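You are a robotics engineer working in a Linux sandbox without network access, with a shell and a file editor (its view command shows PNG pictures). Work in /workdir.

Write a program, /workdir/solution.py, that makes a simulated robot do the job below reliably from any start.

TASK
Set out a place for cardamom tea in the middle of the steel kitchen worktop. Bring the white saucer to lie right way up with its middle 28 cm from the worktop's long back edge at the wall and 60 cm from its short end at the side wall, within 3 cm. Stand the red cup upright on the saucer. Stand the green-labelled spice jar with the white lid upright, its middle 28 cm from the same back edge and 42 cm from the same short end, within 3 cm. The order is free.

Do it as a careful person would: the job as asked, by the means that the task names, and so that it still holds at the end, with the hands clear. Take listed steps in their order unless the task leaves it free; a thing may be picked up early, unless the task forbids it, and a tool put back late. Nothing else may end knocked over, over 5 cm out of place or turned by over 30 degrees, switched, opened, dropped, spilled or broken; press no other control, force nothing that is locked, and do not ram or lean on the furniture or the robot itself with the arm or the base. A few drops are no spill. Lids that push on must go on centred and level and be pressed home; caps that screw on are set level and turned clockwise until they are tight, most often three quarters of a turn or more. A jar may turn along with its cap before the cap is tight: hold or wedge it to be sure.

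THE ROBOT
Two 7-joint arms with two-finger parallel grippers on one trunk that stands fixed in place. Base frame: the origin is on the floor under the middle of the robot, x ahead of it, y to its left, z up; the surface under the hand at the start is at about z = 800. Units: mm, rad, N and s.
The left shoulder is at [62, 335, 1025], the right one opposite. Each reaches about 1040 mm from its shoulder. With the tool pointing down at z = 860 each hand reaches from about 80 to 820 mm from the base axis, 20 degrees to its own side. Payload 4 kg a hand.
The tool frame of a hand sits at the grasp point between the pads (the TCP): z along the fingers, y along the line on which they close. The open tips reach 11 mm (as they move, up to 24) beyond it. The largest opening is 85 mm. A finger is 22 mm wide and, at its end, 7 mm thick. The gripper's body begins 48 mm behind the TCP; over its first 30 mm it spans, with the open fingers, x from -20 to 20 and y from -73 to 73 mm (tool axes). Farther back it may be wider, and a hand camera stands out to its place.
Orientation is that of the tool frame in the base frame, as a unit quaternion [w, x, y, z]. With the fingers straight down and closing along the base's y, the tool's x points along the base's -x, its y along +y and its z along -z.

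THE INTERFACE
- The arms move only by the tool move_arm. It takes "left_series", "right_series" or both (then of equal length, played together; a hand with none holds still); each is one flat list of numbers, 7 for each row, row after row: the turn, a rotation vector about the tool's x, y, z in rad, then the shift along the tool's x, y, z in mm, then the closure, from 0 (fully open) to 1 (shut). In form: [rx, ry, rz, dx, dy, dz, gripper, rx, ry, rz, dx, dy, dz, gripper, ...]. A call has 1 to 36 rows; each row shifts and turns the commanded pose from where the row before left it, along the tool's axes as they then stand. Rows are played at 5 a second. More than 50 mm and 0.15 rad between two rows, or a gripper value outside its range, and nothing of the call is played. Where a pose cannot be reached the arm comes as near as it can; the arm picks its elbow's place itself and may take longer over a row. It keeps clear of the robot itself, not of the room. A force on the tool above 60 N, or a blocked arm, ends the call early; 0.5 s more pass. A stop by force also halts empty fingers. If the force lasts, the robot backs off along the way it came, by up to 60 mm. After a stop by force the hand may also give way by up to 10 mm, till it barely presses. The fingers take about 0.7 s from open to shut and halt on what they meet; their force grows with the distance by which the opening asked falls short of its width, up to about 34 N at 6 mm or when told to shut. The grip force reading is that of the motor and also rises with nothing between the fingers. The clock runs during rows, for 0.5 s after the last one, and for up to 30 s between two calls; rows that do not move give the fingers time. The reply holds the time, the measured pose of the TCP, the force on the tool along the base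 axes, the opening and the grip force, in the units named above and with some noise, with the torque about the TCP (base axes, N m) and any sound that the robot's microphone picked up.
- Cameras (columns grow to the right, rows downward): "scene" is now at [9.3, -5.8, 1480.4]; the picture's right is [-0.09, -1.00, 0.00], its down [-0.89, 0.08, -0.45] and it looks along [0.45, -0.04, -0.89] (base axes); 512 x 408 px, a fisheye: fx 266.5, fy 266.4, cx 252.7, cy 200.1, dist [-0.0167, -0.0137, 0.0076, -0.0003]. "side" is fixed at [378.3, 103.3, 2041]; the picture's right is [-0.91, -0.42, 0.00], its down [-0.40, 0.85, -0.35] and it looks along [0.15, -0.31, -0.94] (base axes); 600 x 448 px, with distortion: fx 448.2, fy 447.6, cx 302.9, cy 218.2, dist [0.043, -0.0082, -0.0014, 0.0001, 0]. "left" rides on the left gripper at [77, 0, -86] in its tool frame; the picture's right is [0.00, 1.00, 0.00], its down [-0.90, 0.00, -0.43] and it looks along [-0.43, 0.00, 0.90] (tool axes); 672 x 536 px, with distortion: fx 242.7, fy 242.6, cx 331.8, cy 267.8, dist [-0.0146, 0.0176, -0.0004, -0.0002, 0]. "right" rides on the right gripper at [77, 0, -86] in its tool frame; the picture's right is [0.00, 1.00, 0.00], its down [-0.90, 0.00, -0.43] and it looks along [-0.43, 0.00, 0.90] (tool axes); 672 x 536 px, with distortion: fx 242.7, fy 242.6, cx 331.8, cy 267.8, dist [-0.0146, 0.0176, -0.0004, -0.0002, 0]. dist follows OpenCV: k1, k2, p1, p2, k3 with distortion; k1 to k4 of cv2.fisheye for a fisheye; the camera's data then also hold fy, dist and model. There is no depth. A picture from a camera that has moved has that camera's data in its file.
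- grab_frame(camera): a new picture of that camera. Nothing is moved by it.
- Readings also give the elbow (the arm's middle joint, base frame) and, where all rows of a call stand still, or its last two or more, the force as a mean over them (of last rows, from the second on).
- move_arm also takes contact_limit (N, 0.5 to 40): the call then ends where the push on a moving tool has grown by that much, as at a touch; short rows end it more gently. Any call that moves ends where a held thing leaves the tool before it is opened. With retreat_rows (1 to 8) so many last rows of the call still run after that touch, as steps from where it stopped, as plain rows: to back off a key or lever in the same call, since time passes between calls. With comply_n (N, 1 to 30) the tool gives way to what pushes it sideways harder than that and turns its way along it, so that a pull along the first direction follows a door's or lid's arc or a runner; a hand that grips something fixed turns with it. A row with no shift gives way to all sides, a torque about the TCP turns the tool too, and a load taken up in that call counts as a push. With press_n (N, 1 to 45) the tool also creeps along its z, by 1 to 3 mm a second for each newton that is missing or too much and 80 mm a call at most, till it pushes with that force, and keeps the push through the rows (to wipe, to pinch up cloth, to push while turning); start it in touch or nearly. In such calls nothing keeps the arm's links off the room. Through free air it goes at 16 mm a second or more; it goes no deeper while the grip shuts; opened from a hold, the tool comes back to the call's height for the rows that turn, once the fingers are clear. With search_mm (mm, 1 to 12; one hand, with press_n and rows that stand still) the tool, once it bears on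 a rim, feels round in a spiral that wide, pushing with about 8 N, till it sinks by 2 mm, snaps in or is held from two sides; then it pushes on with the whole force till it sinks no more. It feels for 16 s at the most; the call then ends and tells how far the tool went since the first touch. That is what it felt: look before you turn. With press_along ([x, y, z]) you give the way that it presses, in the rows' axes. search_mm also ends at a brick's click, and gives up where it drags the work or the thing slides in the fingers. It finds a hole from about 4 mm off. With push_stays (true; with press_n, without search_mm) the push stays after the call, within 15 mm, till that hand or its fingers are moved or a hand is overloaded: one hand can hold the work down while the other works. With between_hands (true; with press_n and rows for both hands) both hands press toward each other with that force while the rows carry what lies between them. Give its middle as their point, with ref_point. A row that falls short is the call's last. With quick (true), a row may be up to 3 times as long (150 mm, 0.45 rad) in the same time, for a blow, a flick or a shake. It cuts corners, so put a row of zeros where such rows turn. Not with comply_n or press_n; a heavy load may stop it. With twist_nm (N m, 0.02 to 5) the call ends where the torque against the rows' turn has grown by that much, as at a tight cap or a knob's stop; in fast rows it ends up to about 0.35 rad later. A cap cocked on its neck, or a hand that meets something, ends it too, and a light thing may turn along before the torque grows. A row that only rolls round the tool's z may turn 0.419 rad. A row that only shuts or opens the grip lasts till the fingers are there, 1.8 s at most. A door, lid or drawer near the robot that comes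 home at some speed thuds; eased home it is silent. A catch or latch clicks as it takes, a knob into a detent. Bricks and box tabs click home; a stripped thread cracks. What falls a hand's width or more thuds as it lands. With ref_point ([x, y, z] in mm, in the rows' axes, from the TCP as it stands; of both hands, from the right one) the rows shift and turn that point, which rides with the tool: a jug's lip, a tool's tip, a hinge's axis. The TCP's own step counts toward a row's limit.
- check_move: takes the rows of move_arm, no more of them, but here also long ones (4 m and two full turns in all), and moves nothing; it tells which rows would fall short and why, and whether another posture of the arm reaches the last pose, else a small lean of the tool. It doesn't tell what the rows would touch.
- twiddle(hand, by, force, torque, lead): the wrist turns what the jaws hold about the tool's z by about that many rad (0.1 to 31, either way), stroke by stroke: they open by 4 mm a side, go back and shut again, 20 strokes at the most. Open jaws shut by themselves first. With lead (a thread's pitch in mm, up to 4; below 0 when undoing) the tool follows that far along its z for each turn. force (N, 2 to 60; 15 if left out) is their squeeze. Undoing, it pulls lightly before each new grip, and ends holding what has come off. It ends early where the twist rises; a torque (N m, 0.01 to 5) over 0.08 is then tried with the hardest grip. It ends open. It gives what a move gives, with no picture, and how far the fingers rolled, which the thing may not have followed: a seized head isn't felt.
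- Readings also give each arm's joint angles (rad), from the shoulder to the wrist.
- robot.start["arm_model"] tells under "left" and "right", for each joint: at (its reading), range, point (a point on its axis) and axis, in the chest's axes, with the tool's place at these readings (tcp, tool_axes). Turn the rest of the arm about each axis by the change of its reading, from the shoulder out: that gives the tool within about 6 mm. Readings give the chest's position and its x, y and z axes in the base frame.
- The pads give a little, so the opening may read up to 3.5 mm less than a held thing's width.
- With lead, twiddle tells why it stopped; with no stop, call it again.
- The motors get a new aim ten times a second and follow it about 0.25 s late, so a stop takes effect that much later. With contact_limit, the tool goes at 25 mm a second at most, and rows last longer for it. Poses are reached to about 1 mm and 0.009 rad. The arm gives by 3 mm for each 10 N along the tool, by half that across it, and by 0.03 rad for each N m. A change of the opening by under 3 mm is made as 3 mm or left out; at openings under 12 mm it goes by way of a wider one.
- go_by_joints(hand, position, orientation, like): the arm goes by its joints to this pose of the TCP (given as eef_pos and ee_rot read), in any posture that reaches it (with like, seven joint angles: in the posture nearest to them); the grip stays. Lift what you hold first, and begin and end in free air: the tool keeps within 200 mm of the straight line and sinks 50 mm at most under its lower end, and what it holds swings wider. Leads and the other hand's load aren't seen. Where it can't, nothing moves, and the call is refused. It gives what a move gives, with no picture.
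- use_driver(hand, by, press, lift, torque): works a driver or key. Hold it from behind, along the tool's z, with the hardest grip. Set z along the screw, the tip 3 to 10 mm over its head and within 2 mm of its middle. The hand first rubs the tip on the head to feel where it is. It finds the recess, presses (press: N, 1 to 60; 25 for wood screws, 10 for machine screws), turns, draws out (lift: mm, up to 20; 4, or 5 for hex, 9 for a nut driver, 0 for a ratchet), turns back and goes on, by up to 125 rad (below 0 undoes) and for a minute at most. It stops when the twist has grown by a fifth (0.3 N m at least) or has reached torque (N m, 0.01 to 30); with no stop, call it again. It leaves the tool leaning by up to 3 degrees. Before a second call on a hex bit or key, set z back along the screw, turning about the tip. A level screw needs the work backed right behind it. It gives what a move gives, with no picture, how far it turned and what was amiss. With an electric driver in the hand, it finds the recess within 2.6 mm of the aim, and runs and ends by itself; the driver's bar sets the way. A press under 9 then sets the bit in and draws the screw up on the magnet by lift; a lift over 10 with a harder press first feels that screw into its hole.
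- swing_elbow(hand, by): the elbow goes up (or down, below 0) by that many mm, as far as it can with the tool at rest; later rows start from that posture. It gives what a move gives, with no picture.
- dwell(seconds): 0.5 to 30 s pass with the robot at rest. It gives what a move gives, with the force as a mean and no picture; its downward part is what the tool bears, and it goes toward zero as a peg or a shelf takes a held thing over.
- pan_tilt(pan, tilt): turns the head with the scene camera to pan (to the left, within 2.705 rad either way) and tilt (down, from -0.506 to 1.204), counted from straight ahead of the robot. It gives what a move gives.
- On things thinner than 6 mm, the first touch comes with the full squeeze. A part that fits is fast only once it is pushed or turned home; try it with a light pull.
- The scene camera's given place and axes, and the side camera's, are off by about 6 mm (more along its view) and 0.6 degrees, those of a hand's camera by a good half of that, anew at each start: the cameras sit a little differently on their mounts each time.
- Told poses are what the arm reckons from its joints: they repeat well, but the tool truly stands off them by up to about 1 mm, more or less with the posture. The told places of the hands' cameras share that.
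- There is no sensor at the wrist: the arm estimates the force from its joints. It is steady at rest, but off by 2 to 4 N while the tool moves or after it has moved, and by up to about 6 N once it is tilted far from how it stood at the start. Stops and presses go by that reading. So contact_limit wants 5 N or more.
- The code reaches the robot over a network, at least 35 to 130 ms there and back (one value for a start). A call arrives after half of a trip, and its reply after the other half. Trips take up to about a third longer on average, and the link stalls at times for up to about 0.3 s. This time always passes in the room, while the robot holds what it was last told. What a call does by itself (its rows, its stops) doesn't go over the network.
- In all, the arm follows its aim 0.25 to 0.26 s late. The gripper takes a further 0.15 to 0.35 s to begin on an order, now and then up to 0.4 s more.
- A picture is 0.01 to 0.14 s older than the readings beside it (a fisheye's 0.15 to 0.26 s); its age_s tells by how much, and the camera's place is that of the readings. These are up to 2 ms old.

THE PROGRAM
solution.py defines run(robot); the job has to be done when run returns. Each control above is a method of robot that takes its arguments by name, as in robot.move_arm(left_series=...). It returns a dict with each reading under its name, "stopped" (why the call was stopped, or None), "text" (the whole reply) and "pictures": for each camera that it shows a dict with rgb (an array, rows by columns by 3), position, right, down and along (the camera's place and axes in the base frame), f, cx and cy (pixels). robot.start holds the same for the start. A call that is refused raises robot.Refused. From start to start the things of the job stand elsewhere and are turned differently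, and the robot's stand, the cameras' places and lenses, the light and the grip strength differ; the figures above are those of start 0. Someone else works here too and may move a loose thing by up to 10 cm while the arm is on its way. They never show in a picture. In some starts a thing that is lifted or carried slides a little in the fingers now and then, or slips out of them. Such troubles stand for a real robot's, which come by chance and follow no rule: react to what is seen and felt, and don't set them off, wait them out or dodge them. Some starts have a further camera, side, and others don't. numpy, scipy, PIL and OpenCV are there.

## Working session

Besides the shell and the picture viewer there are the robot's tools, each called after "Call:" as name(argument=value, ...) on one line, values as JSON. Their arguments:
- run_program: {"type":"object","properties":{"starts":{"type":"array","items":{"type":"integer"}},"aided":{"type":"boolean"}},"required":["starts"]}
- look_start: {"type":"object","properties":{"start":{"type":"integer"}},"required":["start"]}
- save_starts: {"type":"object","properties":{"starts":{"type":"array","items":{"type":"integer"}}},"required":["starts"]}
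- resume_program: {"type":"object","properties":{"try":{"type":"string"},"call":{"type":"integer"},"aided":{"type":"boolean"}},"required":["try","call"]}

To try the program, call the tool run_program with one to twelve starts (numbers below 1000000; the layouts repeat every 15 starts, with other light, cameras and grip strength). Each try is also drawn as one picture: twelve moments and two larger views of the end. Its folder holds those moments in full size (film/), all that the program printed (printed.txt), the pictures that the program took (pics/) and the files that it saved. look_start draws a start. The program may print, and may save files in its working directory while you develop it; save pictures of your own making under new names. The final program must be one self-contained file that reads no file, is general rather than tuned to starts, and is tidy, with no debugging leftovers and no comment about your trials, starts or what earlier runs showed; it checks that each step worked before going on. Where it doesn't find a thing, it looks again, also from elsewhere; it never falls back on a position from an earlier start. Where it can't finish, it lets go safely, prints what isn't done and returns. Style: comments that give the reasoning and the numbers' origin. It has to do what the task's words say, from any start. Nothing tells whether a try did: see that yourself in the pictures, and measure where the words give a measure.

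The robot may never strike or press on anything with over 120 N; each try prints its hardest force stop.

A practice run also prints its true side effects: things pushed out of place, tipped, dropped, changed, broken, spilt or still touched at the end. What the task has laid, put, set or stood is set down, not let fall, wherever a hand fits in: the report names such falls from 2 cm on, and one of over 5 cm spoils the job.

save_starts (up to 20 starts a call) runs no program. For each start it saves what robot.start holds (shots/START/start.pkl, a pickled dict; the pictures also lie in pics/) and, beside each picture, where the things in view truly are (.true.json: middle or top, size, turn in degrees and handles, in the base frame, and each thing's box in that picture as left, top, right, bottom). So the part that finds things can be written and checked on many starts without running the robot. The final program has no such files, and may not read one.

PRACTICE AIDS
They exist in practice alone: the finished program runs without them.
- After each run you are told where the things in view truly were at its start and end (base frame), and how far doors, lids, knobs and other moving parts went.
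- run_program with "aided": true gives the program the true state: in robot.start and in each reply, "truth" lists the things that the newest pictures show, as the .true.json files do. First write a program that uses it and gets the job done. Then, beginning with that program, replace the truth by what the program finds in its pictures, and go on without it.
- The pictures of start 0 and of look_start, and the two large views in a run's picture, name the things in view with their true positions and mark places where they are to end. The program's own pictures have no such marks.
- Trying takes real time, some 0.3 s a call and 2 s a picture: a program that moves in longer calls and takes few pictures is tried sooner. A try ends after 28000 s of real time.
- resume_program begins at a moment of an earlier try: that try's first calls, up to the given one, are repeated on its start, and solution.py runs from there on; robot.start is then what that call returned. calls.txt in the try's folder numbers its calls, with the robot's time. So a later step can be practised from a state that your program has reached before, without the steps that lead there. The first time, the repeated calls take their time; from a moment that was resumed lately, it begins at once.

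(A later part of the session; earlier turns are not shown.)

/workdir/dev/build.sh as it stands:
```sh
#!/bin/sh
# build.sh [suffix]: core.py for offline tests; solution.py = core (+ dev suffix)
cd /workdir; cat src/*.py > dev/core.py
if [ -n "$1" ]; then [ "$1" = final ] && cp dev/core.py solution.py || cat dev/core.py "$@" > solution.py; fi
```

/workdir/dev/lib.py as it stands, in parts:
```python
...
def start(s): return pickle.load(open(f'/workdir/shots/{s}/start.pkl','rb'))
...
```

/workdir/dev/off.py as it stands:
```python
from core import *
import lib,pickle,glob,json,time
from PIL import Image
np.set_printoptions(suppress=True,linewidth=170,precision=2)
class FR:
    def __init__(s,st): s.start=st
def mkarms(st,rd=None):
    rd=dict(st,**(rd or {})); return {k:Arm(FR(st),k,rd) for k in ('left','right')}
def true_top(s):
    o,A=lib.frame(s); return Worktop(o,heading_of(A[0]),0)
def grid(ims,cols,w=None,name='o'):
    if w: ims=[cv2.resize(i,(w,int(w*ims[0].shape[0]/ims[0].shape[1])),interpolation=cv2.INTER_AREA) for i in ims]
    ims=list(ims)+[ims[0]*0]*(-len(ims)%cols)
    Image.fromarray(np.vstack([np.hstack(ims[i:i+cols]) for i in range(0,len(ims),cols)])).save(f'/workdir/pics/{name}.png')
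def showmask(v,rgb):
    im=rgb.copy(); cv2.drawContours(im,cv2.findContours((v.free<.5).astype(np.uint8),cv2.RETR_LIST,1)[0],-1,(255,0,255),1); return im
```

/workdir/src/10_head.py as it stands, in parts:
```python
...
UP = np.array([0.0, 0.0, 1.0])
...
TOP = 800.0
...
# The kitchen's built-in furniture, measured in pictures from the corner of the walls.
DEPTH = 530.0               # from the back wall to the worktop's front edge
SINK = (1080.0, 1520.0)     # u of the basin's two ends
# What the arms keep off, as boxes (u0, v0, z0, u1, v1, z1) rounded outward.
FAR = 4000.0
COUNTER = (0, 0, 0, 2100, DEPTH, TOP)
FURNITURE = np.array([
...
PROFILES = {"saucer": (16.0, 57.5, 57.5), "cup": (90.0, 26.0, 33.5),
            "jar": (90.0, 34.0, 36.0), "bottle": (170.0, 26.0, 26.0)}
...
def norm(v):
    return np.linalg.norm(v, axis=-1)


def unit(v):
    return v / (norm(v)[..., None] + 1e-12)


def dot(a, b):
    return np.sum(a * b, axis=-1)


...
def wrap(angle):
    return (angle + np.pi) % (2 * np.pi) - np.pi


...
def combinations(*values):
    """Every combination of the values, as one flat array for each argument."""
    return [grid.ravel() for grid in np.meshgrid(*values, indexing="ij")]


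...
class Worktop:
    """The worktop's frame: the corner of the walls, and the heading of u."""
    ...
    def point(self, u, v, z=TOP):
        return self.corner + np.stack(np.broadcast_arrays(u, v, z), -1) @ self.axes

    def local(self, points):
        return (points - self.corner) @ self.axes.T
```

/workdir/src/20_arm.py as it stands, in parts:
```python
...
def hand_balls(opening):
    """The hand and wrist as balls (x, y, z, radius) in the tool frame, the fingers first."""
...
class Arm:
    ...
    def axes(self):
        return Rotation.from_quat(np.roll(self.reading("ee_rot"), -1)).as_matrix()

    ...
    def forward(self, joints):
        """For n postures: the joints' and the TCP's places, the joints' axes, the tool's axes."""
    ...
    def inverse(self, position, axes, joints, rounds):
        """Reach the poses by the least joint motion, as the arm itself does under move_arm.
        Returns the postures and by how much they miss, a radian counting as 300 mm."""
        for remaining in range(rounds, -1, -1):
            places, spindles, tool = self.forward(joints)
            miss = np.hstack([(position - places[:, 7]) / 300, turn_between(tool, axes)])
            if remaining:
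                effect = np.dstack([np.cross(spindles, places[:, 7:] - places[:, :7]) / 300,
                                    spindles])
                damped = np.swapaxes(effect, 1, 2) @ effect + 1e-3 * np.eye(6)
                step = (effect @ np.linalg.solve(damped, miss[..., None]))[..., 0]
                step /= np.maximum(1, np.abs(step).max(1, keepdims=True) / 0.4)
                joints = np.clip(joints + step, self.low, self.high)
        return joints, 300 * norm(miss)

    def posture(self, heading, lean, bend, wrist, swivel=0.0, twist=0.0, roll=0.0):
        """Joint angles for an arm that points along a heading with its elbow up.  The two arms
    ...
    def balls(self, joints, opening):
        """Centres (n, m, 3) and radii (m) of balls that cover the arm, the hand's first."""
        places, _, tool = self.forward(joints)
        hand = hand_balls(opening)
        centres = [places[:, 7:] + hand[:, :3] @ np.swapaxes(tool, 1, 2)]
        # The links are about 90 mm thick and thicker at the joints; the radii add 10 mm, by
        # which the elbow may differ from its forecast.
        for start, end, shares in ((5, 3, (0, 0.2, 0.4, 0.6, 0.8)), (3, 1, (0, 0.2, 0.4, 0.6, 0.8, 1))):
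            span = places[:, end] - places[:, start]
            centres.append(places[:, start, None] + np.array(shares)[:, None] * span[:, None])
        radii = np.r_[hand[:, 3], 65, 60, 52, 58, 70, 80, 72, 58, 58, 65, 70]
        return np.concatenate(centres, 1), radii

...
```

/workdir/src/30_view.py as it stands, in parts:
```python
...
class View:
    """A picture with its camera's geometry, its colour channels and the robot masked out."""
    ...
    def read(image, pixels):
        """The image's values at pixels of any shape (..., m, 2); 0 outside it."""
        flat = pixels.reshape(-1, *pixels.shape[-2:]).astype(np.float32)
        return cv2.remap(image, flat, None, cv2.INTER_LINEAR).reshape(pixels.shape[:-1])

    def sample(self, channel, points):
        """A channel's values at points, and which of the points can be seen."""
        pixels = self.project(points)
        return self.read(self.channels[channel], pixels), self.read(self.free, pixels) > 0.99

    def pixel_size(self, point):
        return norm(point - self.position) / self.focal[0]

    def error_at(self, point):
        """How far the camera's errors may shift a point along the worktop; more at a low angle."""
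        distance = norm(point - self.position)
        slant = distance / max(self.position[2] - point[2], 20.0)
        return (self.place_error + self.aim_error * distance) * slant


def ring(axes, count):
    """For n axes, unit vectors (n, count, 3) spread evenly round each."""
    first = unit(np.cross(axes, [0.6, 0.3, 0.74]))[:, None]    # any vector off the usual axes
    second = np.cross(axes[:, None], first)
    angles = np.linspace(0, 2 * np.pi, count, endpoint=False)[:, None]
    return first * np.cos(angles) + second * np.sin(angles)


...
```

View /workdir/pics/o.png

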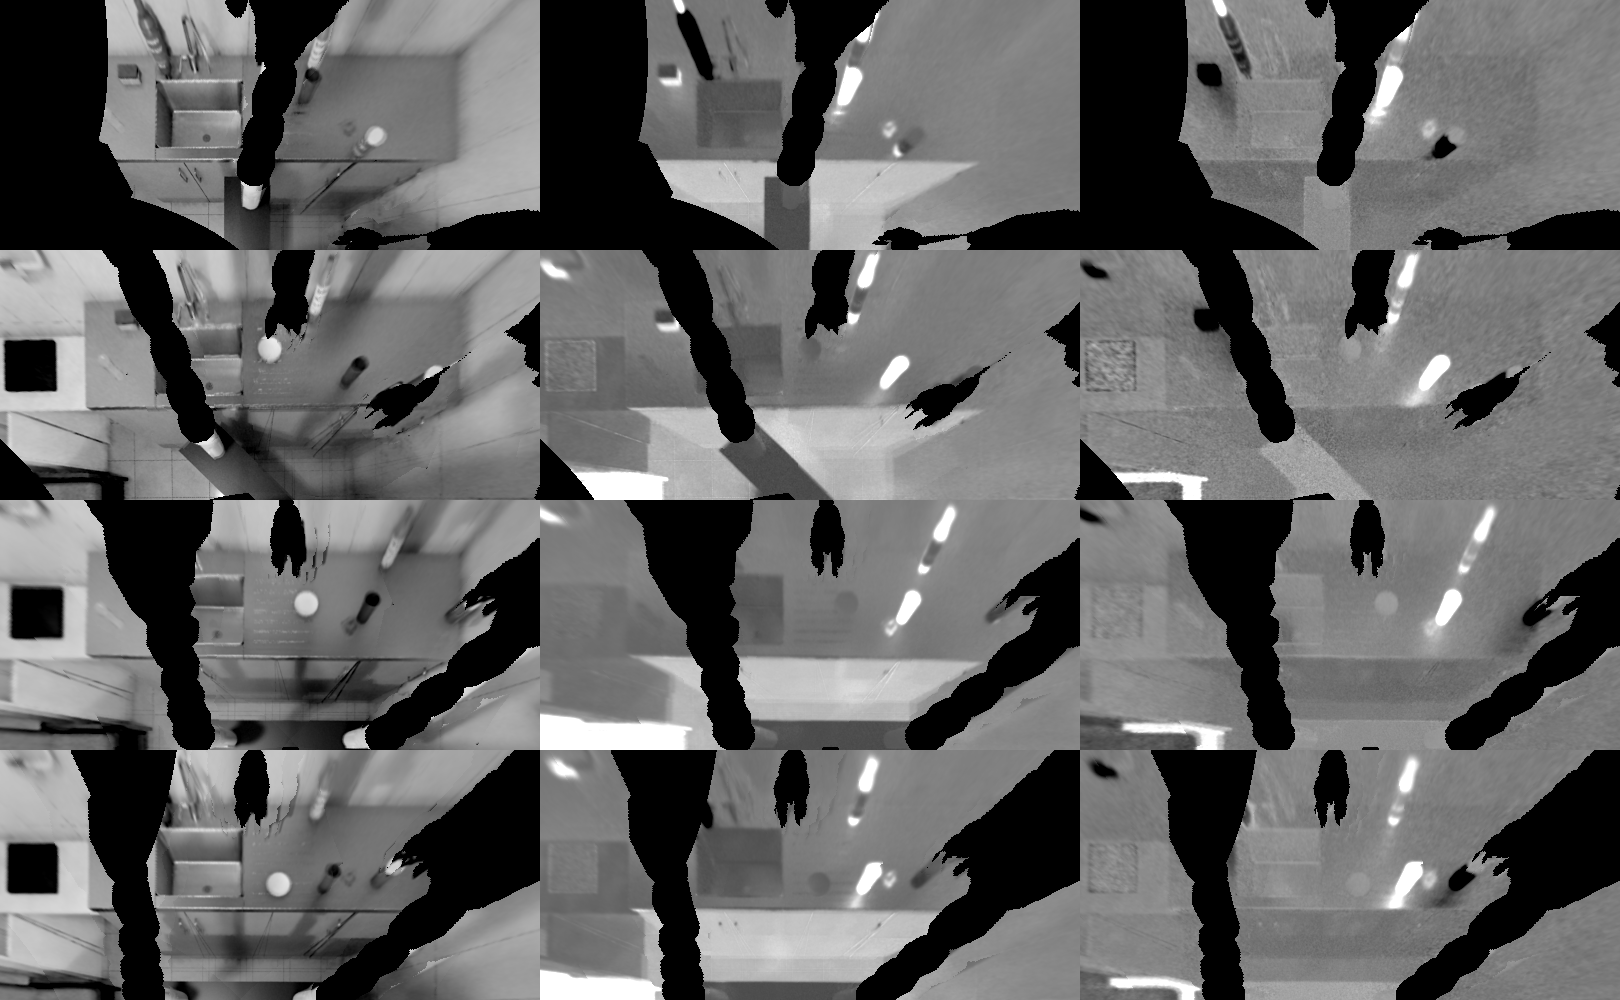

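```bash
cd /workdir/src; cat > 40_worktop.py <<'E'
# ---------------------------------------------------------------------------------------------
# Finding the worktop
# ---------------------------------------------------------------------------------------------

# The worktop's edges as (u0, v0, u1, v1, channel, the channel's usual step across the edge as u
# or v grows): tiles and cooker are lighter than the steel, the doors warmer, the basin cooler.
EDGES = [(0, DEPTH, LENGTH, DEPTH, "warm", 0.08), (0, 0, LENGTH, 0, "light", -0.2),
         (0, 0, 0, DEPTH, "light", -0.15), (LENGTH, 0, LENGTH, DEPTH, "light", 0.3),
         (SINK[0], SINK[1], SINK[0], SINK[3], "warm", -0.025),
         (SINK[2], SINK[1], SINK[2], SINK[3], "warm", 0.025),
         (SINK[0], SINK[1], SINK[2], SINK[1], "warm", -0.025)]


def find_worktop(views):
    """Slide and turn the pattern of edges over a plan made of the head's pictures.
    Returns the best frame and the share of the pattern that it matches."""
    cell, half = 10.0, 190    # the plan reaches 1.9 m each way, twice as far as an arm
    x, y = np.meshgrid(*[np.arange(-half, half + 1) * cell] * 2)
    points = np.stack([x, y, np.full_like(x, TOP)], -1)
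    plan = np.zeros(x.shape + (3,), np.float32)
    for view in views:
        light, seen = view.sample("light", points)
        plan += np.dstack([light, view.sample("warm", points)[0], seen]) * seen[..., None]
    plan = cv2.blur(plan / np.maximum(plan[..., 2:], 1), (3, 3))

    def moved(image, du, dv):
        return np.roll(image, (-round(dv / cell), -round(du / cell)), (0, 1))

    def match(heading):
        turn = cv2.getRotationMatrix2D((half, half), np.degrees(heading), 1)
        light, warm, seen = cv2.split(cv2.warpAffine(plan, turn, x.shape))
        score, most = 0, 0
        for u0, v0, u1, v1, channel, usual in EDGES:
            image = light if channel == "light" else warm
            du, dv = (20, 0) if u0 == u1 else (0, 20)
            step = np.tanh((moved(image, du, dv) - moved(image, -du, -dv)) / usual)
            step *= moved(seen, du, dv) * moved(seen, -du, -dv) > 0.99
            size = (int((u1 - u0) / cell) + 1, int((v1 - v0) / cell) + 1)
            weight = max(size) * (2 if u0 == u1 else 1)    # only the short edges tell u
            score = score + weight * moved(cv2.blur(step, size), (u0 + u1) / 2, (v0 + v1) / 2)
            most += weight
        _, best, _, (column, row) = cv2.minMaxLoc(score)
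        corner = Worktop((0, 0), heading, 0).point((column - half) * cell, (row - half) * cell)
        return best / most, heading, tuple(corner)

    heading = max(match(h) for h in np.radians(np.arange(0, 360, 3)))[1]
    share, heading, corner = max(match(heading + h) for h in np.radians(np.arange(-2, 2.1, 0.5)))
    return Worktop(corner, heading, views[0].error_at(np.array(corner))), share


def measure_worktop(views, rough):
    """Measure the two wall edges in hand-camera pictures; None unless both show clearly.
    Where steel meets tile there is a dark crease, in light and in shadow alike."""
    offsets = np.arange(-110.0, 111.0)    # well over the error of the rough frame
    flank = 14                            # the crease fades within this many mm

    def evidence(points, crease):
        """For each offset, the mean strength of the edge along it, and the length in sight."""
        total, length = 0, 0
        for view in views:
            value, seen = view.sample("light" if crease else "warm", points)
            before, after = np.roll(value, flank, 1), np.roll(value, -flank, 1)
            if crease:
                strength = (np.minimum(before, after) - value) / 0.15
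            else:
                strength = (np.roll(value, -4, 1) + after - np.roll(value, 4, 1) - before) / 0.2
            seen = (seen & np.roll(seen, flank, 1) & np.roll(seen, -flank, 1)
                    & (np.abs(offsets) < offsets[-1] - flank))
            total = total + 10 * (np.tanh(strength) * seen).sum(0)
            length = length + 10 * seen.sum(0)
        return total / np.maximum(length, 250)    # a short piece of edge counts for less

    along_back = np.arange(30.0, SINK[0], 10)[:, None]
    along_side = np.arange(30.0, DEPTH, 10)[:, None]
    middle = rough.point(SINK[0] / 2, DEPTH / 2)
    best, found = 0, None
    for heading in rough.heading + np.radians(np.arange(-4, 4.1, 0.2)):
        frame = Worktop(Worktop(middle, heading, 0).point(-SINK[0] / 2, -DEPTH / 2), heading, 0)
        back = evidence(frame.point(along_back, offsets), True)
        side = evidence(frame.point(offsets, along_side), True)
        if min(back.max(), side.max()) > 0.25 and 2 * back.max() + side.max() > best:
            best = 2 * back.max() + side.max()    # the back edge is twice as long
            found = Worktop(frame.point(offsets[side.argmax()], offsets[back.argmax()]), heading, 5)
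            found.dbg = (back, side)
    return found


E
python - <<'E'
import re
p='/workdir/src/10_head.py';s=open(p).read()
s=s.replace('''DEPTH = 530.0               # from the back wall to the worktop's front edge
SINK = (1080.0, 1520.0)     # u of the basin's two ends
''','''LENGTH, DEPTH = 1865.0, 530.0              # the worktop
SINK = (1085.0, 125.0, 1515.0, 465.0)      # its basin: u0, v0, u1, v1
''').replace("COUNTER = (0, 0, 0, 2100, DEPTH, TOP)","COUNTER = np.array([(0, 0, 0, FAR, DEPTH, TOP)])")
open(p,'w').write(s)
p='/workdir/src/20_arm.py';s=open(p).read()
a=s.index("        places, _, tool = self.forward(joints)\n        hand = hand_balls");b=s.index("        return np.concatenate(centres, 1), radii")
s=s[:a]+'''        places, spindles, tool = self.forward(joints)
        hand = hand_balls(opening)
        foot, shoulder, elbow, wrist, tcp = (places[:, j, None] for j in (0, 1, 3, 5, 7))
        shares = np.array([0, 0.2, 0.4, 0.6, 0.8])[:, None]
        centres = [tcp + hand[:, :3] @ np.swapaxes(tool, 1, 2),
                   wrist + shares * (elbow - wrist),
                   elbow + np.array([[-40], [40]]) * spindles[:, 3, None],
                   shoulder + shares[::-1] * (elbow - shoulder), (shoulder + foot) / 2, foot]
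        # The links are about 90 mm thick and thicker at the joints; the radii add the 10 mm by
        # which the elbow may differ from its forecast.
        radii = np.r_[hand[:, 3], 62, 60, 52, 58, 70, 65, 65, 72, 58, 58, 65, 70, 55, 55]
'''+s[b:]
open(p,'w').write(s)
E
cat > 50_things.py <<'E'
# ---------------------------------------------------------------------------------------------
# Finding the things
# ---------------------------------------------------------------------------------------------

# How each thing looks, as cone sections (z0, r0, z1, r1, the channel in which it stands out,
# a clear step of that channel, which of its two rims are edges of that colour).
LOOKS = {
    "cup": [(0, 26, 90, 33.5, "red", 0.2, (0, 1))],
    "jar": [(0, 34, 72, 34, "label", 0.1, (0,)), (74, 36, 90, 36, "light", 0.25, (0, 1))],
    "bottle": [(0, 26, 22, 26, "orange", 0.1, (0,)), (140, 16, 170, 13, "orange", 0.1, (1,))],
    "saucer": [(15, 57.3, 16, 57.3, "light", 0.2, (0, 1))],
}
# A patch of colour tells where to start fitting: (channel, its least value, the patch's height).
PATCHES = {"cup": ("red", 0.28, 50), "jar": ("green", 0.11, 40), "bottle": ("orange", 0.16, 12)}


def outline(name, feet, axes, eye):
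    """The outline that n poses of a thing show to an eye.  Yields for each section: points on
    it (n, m, 3), their outward directions, which of them count, the channel and its step."""
    feet, axis = feet[:, None], axes[:, None]
    for z0, r0, z1, r1, channel, step, rims in LOOKS[name]:
        flare = (r1 - r0) / (z1 - z0)
        spokes = ring(axes, 40)
        points, tangents, counts = [], [], []
        # A rim is outline where just one of its end face and the wall is turned to the eye.
        for end in rims:
            rim = feet + (z0, z1)[end] * axis + (r0, r1)[end] * spokes
            points.append(rim)
            tangents.append(np.cross(axis, spokes))
            counts.append((dot(eye - rim, spokes - flare * axis) > 0)
                          != (dot(eye - rim, axis) * (2 * end - 1) > 0))
        # The wall is outline along the two lines where the sight grazes it.
        height = dot(eye - feet, axis)[..., None]
        toward = eye - feet - height * axis
        cosine = (r0 + flare * (height - z0)) / (norm(toward)[..., None] + 1e-9)
        sine = np.sqrt(np.maximum(1 - cosine ** 2, 0))
        z = np.arange(z0 + 3, z1, 5.0)[:, None]
        for side in (-1, 1):
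            spoke = cosine * unit(toward) + side * sine * np.cross(axis, unit(toward))
            line = feet + z * axis + (r0 + flare * (z - z0)) * spoke
            points.append(line)
            tangents.append(np.broadcast_to(axis + flare * spoke, line.shape))
            counts.append(np.broadcast_to(sine[..., 0] > 0, line.shape[:2]))
        points, tangents, counts = (np.concatenate(a, 1) for a in (points, tangents, counts))
        outward = unit(np.cross(tangents, eye - points))
        outward *= np.sign(dot(outward, points - feet - (z0 + z1) / 2 * axis))[..., None]
        yield points, outward, counts, channel, step


def match_outline(view, name, feet, axes, probe):
    """Compare the picture a probe's length inside and outside the outlines of n poses.  Returns
    for each a score, the share of the outline in sight, and the share of that with an edge."""
    score = whole = in_sight = edged = 0
    for points, outward, counts, channel, step in outline(name, feet, axes, view.position):
        inside, seen = view.sample(channel, points - probe * outward)
        outside, also_seen = view.sample(channel, points + probe * outward)
        seen = seen & also_seen & counts
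        edge = np.tanh((inside - outside) / step) * seen
        score, edged = score + edge.sum(1), edged + (edge > 0.25).sum(1)
        whole, in_sight = whole + counts.sum(1), in_sight + seen.sum(1)
    # Hidden outline counts as a weak edge, so that a fit is drawn neither under cover nor out.
    return ((score + 0.3 * (whole - in_sight)) / whole, in_sight / whole,
            edged / np.maximum(in_sight, 1))


Fit = namedtuple("Fit", "score in_sight edged foot axis")


def best_fit(view, name, feet, axes, probe):
    probe = max(probe, 1.5 * view.pixel_size(feet[0]))    # no edge is sharper than the lens
    score, in_sight, edged = match_outline(view, name, feet, axes, probe)
    i = score.argmax()
    return Fit(score[i], in_sight[i], edged[i], feet[i], axes[i])


def fit_standing(view, name, foot):
    """Fit an upright thing within 30 mm of a guess, on ever finer grids."""
    for step, count in ((5.0, 6), (1.5, 4), (0.5, 3)):
        shifts = step * np.arange(-count, count + 1)
        feet = foot + np.column_stack(combinations(shifts, shifts, [0]))
        fit = best_fit(view, name, feet, np.tile(UP, (len(feet), 1)), 0.8 * step)
        foot = fit.foot
    return fit


def patch_pixels(view, name):
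    """The middles of the largest patches of a thing's colour."""
    channel, least, _ = PATCHES[name]
    mask = ((view.channels[channel] > least) & (view.free > 0)).astype(np.uint8)
    mask = cv2.morphologyEx(mask, cv2.MORPH_CLOSE, np.ones((5, 5)))
    _, _, stats, middles = cv2.connectedComponentsWithStats(mask)
    areas = stats[1:, cv2.CC_STAT_AREA]
    return [middles[i + 1] for i in np.argsort(-areas)[:5] if areas[i] >= 12]


def disc_places(view, worktop):
    """Where a plan of the worktop shows a light disc of the saucer's size."""
    cell = 3.0
    height, radius, _ = PROFILES["saucer"]
    u, v = np.meshgrid(np.arange(-60, SINK[0] + 120, cell), np.arange(-60, DEPTH + 120, cell))
    light, seen = view.sample("light", worktop.point(u, v, TOP + height))
    slope = np.array(np.gradient(cv2.GaussianBlur(light, (0, 0), 1.0)))
    # Only an edge's direction counts, so that glare on the steel does not outweigh the rim.
    slope *= ndimage.binary_erosion(seen, iterations=3) / (np.hypot(*slope) + 0.02)
    spokes = np.mgrid[-24:25, -24:25] * cell
    band = np.exp(-((np.hypot(*spokes) - radius) / 4) ** 2)
    votes = -sum(cv2.filter2D(s, -1, k * band / (radius * band.sum()), borderType=cv2.BORDER_CONSTANT)
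                 for s, k in zip(slope, spokes))
    peaks = np.flatnonzero((votes == ndimage.maximum_filter(votes, 15)) & (votes > 0.12))
    peaks = peaks[np.argsort(-votes.ravel()[peaks])[:3]]
    return list(worktop.point(u.ravel()[peaks], v.ravel()[peaks]))


E
cd ../dev; ./build.sh; cat > t7.py <<'E'
from off import *
for s in (20,21,22,26):
    D=pickle.load(open(f'../runs/003_start{s}/log.pkl','rb')); top=true_top(s)
    V=[View('scene',d['pictures']['scene'],mkarms(D[0],d)) for d in D[1:4]]
    t=time.time();w,sh=find_worktop(V);print(s,top.local(w.corner)[:2].round(),np.degrees(wrap(w.heading-top.heading)).round(1),round(sh,2),round(time.time()-t,1))
for s in range(20):
    st=lib.start(s);top=true_top(s);A=mkarms(st)
    w,sh=find_worktop([View('scene',st['pictures']['scene'],A)]);print(s,top.local(w.corner)[:2].round(),np.degrees(wrap(w.heading-top.heading)).round(1),round(sh,2),end=' | ')
    m=measure_worktop([View(c,st['pictures'][c],A) for c in ('left','right')],w)
    if m: print(top.local(m.point(500,280))[:2].round()-(500,280),np.degrees(wrap(m.heading-top.heading)).round(1),[round(x.max(),2) for x in m.dbg])
    else: print()
E
python t7.py
```

```text
20 [-0. 20.] 0.0 0.49 1.4
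21 [ 9. -9.] 0.5 0.42 1.3
22 [-0. 10.] 0.0 0.42 1.4
26 [-0. 20.] 0.0 0.38 1.3
0 [-10. -10.] 0.0 0.43 | 
1 [-0. 10.] 0.0 0.29 | 
2 [-11. -19.] 0.5 0.32 | 
3 [-320.  -10.] 0.0 0.27 | 
4 [-10.  -0.] 0.0 0.34 | 
5 [ 10. -30.] 0.0 0.29 | 
6 [ 723. -693.] 93.5 0.25 | 
7 [-920.  947.] 3.0 0.28 | 
8 [-10.  10.] 0.0 0.23 | 
9 [26. -2.] 1.5 0.22 | 
10 [1894. 1876.] 55.5 0.22 | 
11 [ 717. -707.] 93.5 0.22 | 
12 [ 20. -10.] 0.0 0.34 | 
13 [ 20. -10.] 0.0 0.35 | 
14 [21. -1.] -0.5 0.35 | 
15 [20.  0.] 0.0 0.24 | 
16 [-340.   10.] 0.0 0.26 | 
17 [-0.  0.] 0.0 0.36 | 
18 [ 10. -10.] 0.0 0.21 | 
19 [-919.  937.] 3.0 0.24 | 
```

```bash
cd /workdir/dev; python - <<'E'
p='/workdir/src/40_worktop.py';s=open(p).read()
s=s.replace('''            step = np.tanh((moved(image, du, dv) - moved(image, -du, -dv)) / usual)
''','''            # An edge that is in sight but does not show counts against the match.
            step = np.clip((moved(image, du, dv) - moved(image, -du, -dv)) / usual, 0, 1) * 1.5 - 0.5
''')
s=s.replace('''        _, best, _, (column, row) = cv2.minMaxLoc(score)
''','''        _, best, _, (column, row) = cv2.minMaxLoc(score, in_front)
''')
s=s.replace('''
    def moved(''','''    in_front = ((x < 0) & (y < -DEPTH)).astype(np.uint8)    # corners that leave the robot room

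    def moved(''')
open(p,'w').write(s)
E
./build.sh; cat >> t7.py <<'E'
def lv(n,i,w=85):
    L=pickle.load(open('../runs/002_start0/log.pkl','rb'))[i]
    p=json.load(open(f'../runs/002_start0/pics/{n}_right.json'));p['rgb']=np.array(Image.open(f'../runs/002_start0/pics/{n}_right.png'))
    return View('right',p,mkarms(lib.start(0),{'right_eef_pos':L[1],'right_ee_rot':Rotation.from_matrix(L[2]).as_quat(scalar_first=True),'right_joint angles':L[3],'right_grip_width':w}))
top=true_top(0)
for n,i in (('027',-4),('030',-3),('032',-2)):
    m=measure_worktop([lv(n,i)],Worktop(top.point(30,-20),top.heading+.02,0))
    if m: print(top.local(m.point(500,280))[:2].round()-(500,280),np.degrees(wrap(m.heading-top.heading)).round(1),[round(x.max(),2) for x in m.dbg],m.dbg[0][::8])
    else: print(None)
E
python t7.py
```

```text
20 [-0. 20.] 0.0 0.55 1.0
21 [ 18. -18.] 1.0 0.38 1.0
22 [-0. 10.] 0.0 0.43 1.0
26 [-0. 20.] 0.0 0.42 1.0
0 [-10. -10.] 0.0 0.45 | 
1 [-20.  10.] 0.0 0.31 | 
2 [-10.   0.] 0.0 0.24 | 
3 [ -0. -10.] 0.0 0.22 | 
4 [-10.  -0.] 0.0 0.35 | 
5 [  9. -39.] 1.0 0.21 | 
6 [-3. -8.] 1.0 0.22 | 
7 [10. 10.] 0.0 0.28 | [ 9. -4.] 1.0 [np.float64(0.47), np.float64(0.41)]
8 [-0. 10.] 0.0 0.25 | 
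9 [17.  5.] 1.0 0.24 | 
10 [  6. -27.] 1.5 0.19 | 
11 [-390.   10.] 0.0 0.19 | 
12 [ 30. -10.] 0.0 0.31 | 
13 [ 20. -10.] 0.0 0.34 | 
14 [ 30. -10.] 0.0 0.35 | 
15 [20.  0.] 0.0 0.28 | 
16 [-10.  10.] 0.0 0.27 | 
17 [-0.  0.] 0.0 0.37 | 
18 [ 10. -10.] 0.0 0.22 | 
19 [10. 20.] 0.0 0.23 | 
[ 4. -4.] -0.7 [np.float64(0.5), np.float64(0.75)] [ 0.    0.   -0.11 -0.13 -0.11 -0.14 -0.24 -0.21 -0.36 -0.48 -0.35 -0.41 -0.65 -0.47  0.42 -0.11 -0.62 -0.29 -0.24 -0.24 -0.17 -0.22 -0.22 -0.21 -0.11 -0.1   0.    0.  ]
[ 1. -6.] -0.3 [np.float64(0.85), np.float64(0.75)] [ 0.    0.   -0.11 -0.07 -0.03 -0.03 -0.13 -0.24 -0.39 -0.43 -0.31 -0.53 -0.88 -0.51  0.85  0.09 -0.84 -0.31 -0.14 -0.2  -0.23 -0.23 -0.19 -0.13 -0.12 -0.11  0.    0.  ]
[ 3. -3.] -0.1 [np.float64(0.55), np.float64(0.34)] [ 0.    0.   -0.08 -0.1  -0.12 -0.17 -0.27 -0.29 -0.3  -0.26 -0.38 -0.63 -0.73 -0.57  0.23  0.35 -0.5  -0.64 -0.33 -0.13 -0.11 -0.1  -0.14 -0.13 -0.14 -0.13  0.    0.  ]
```

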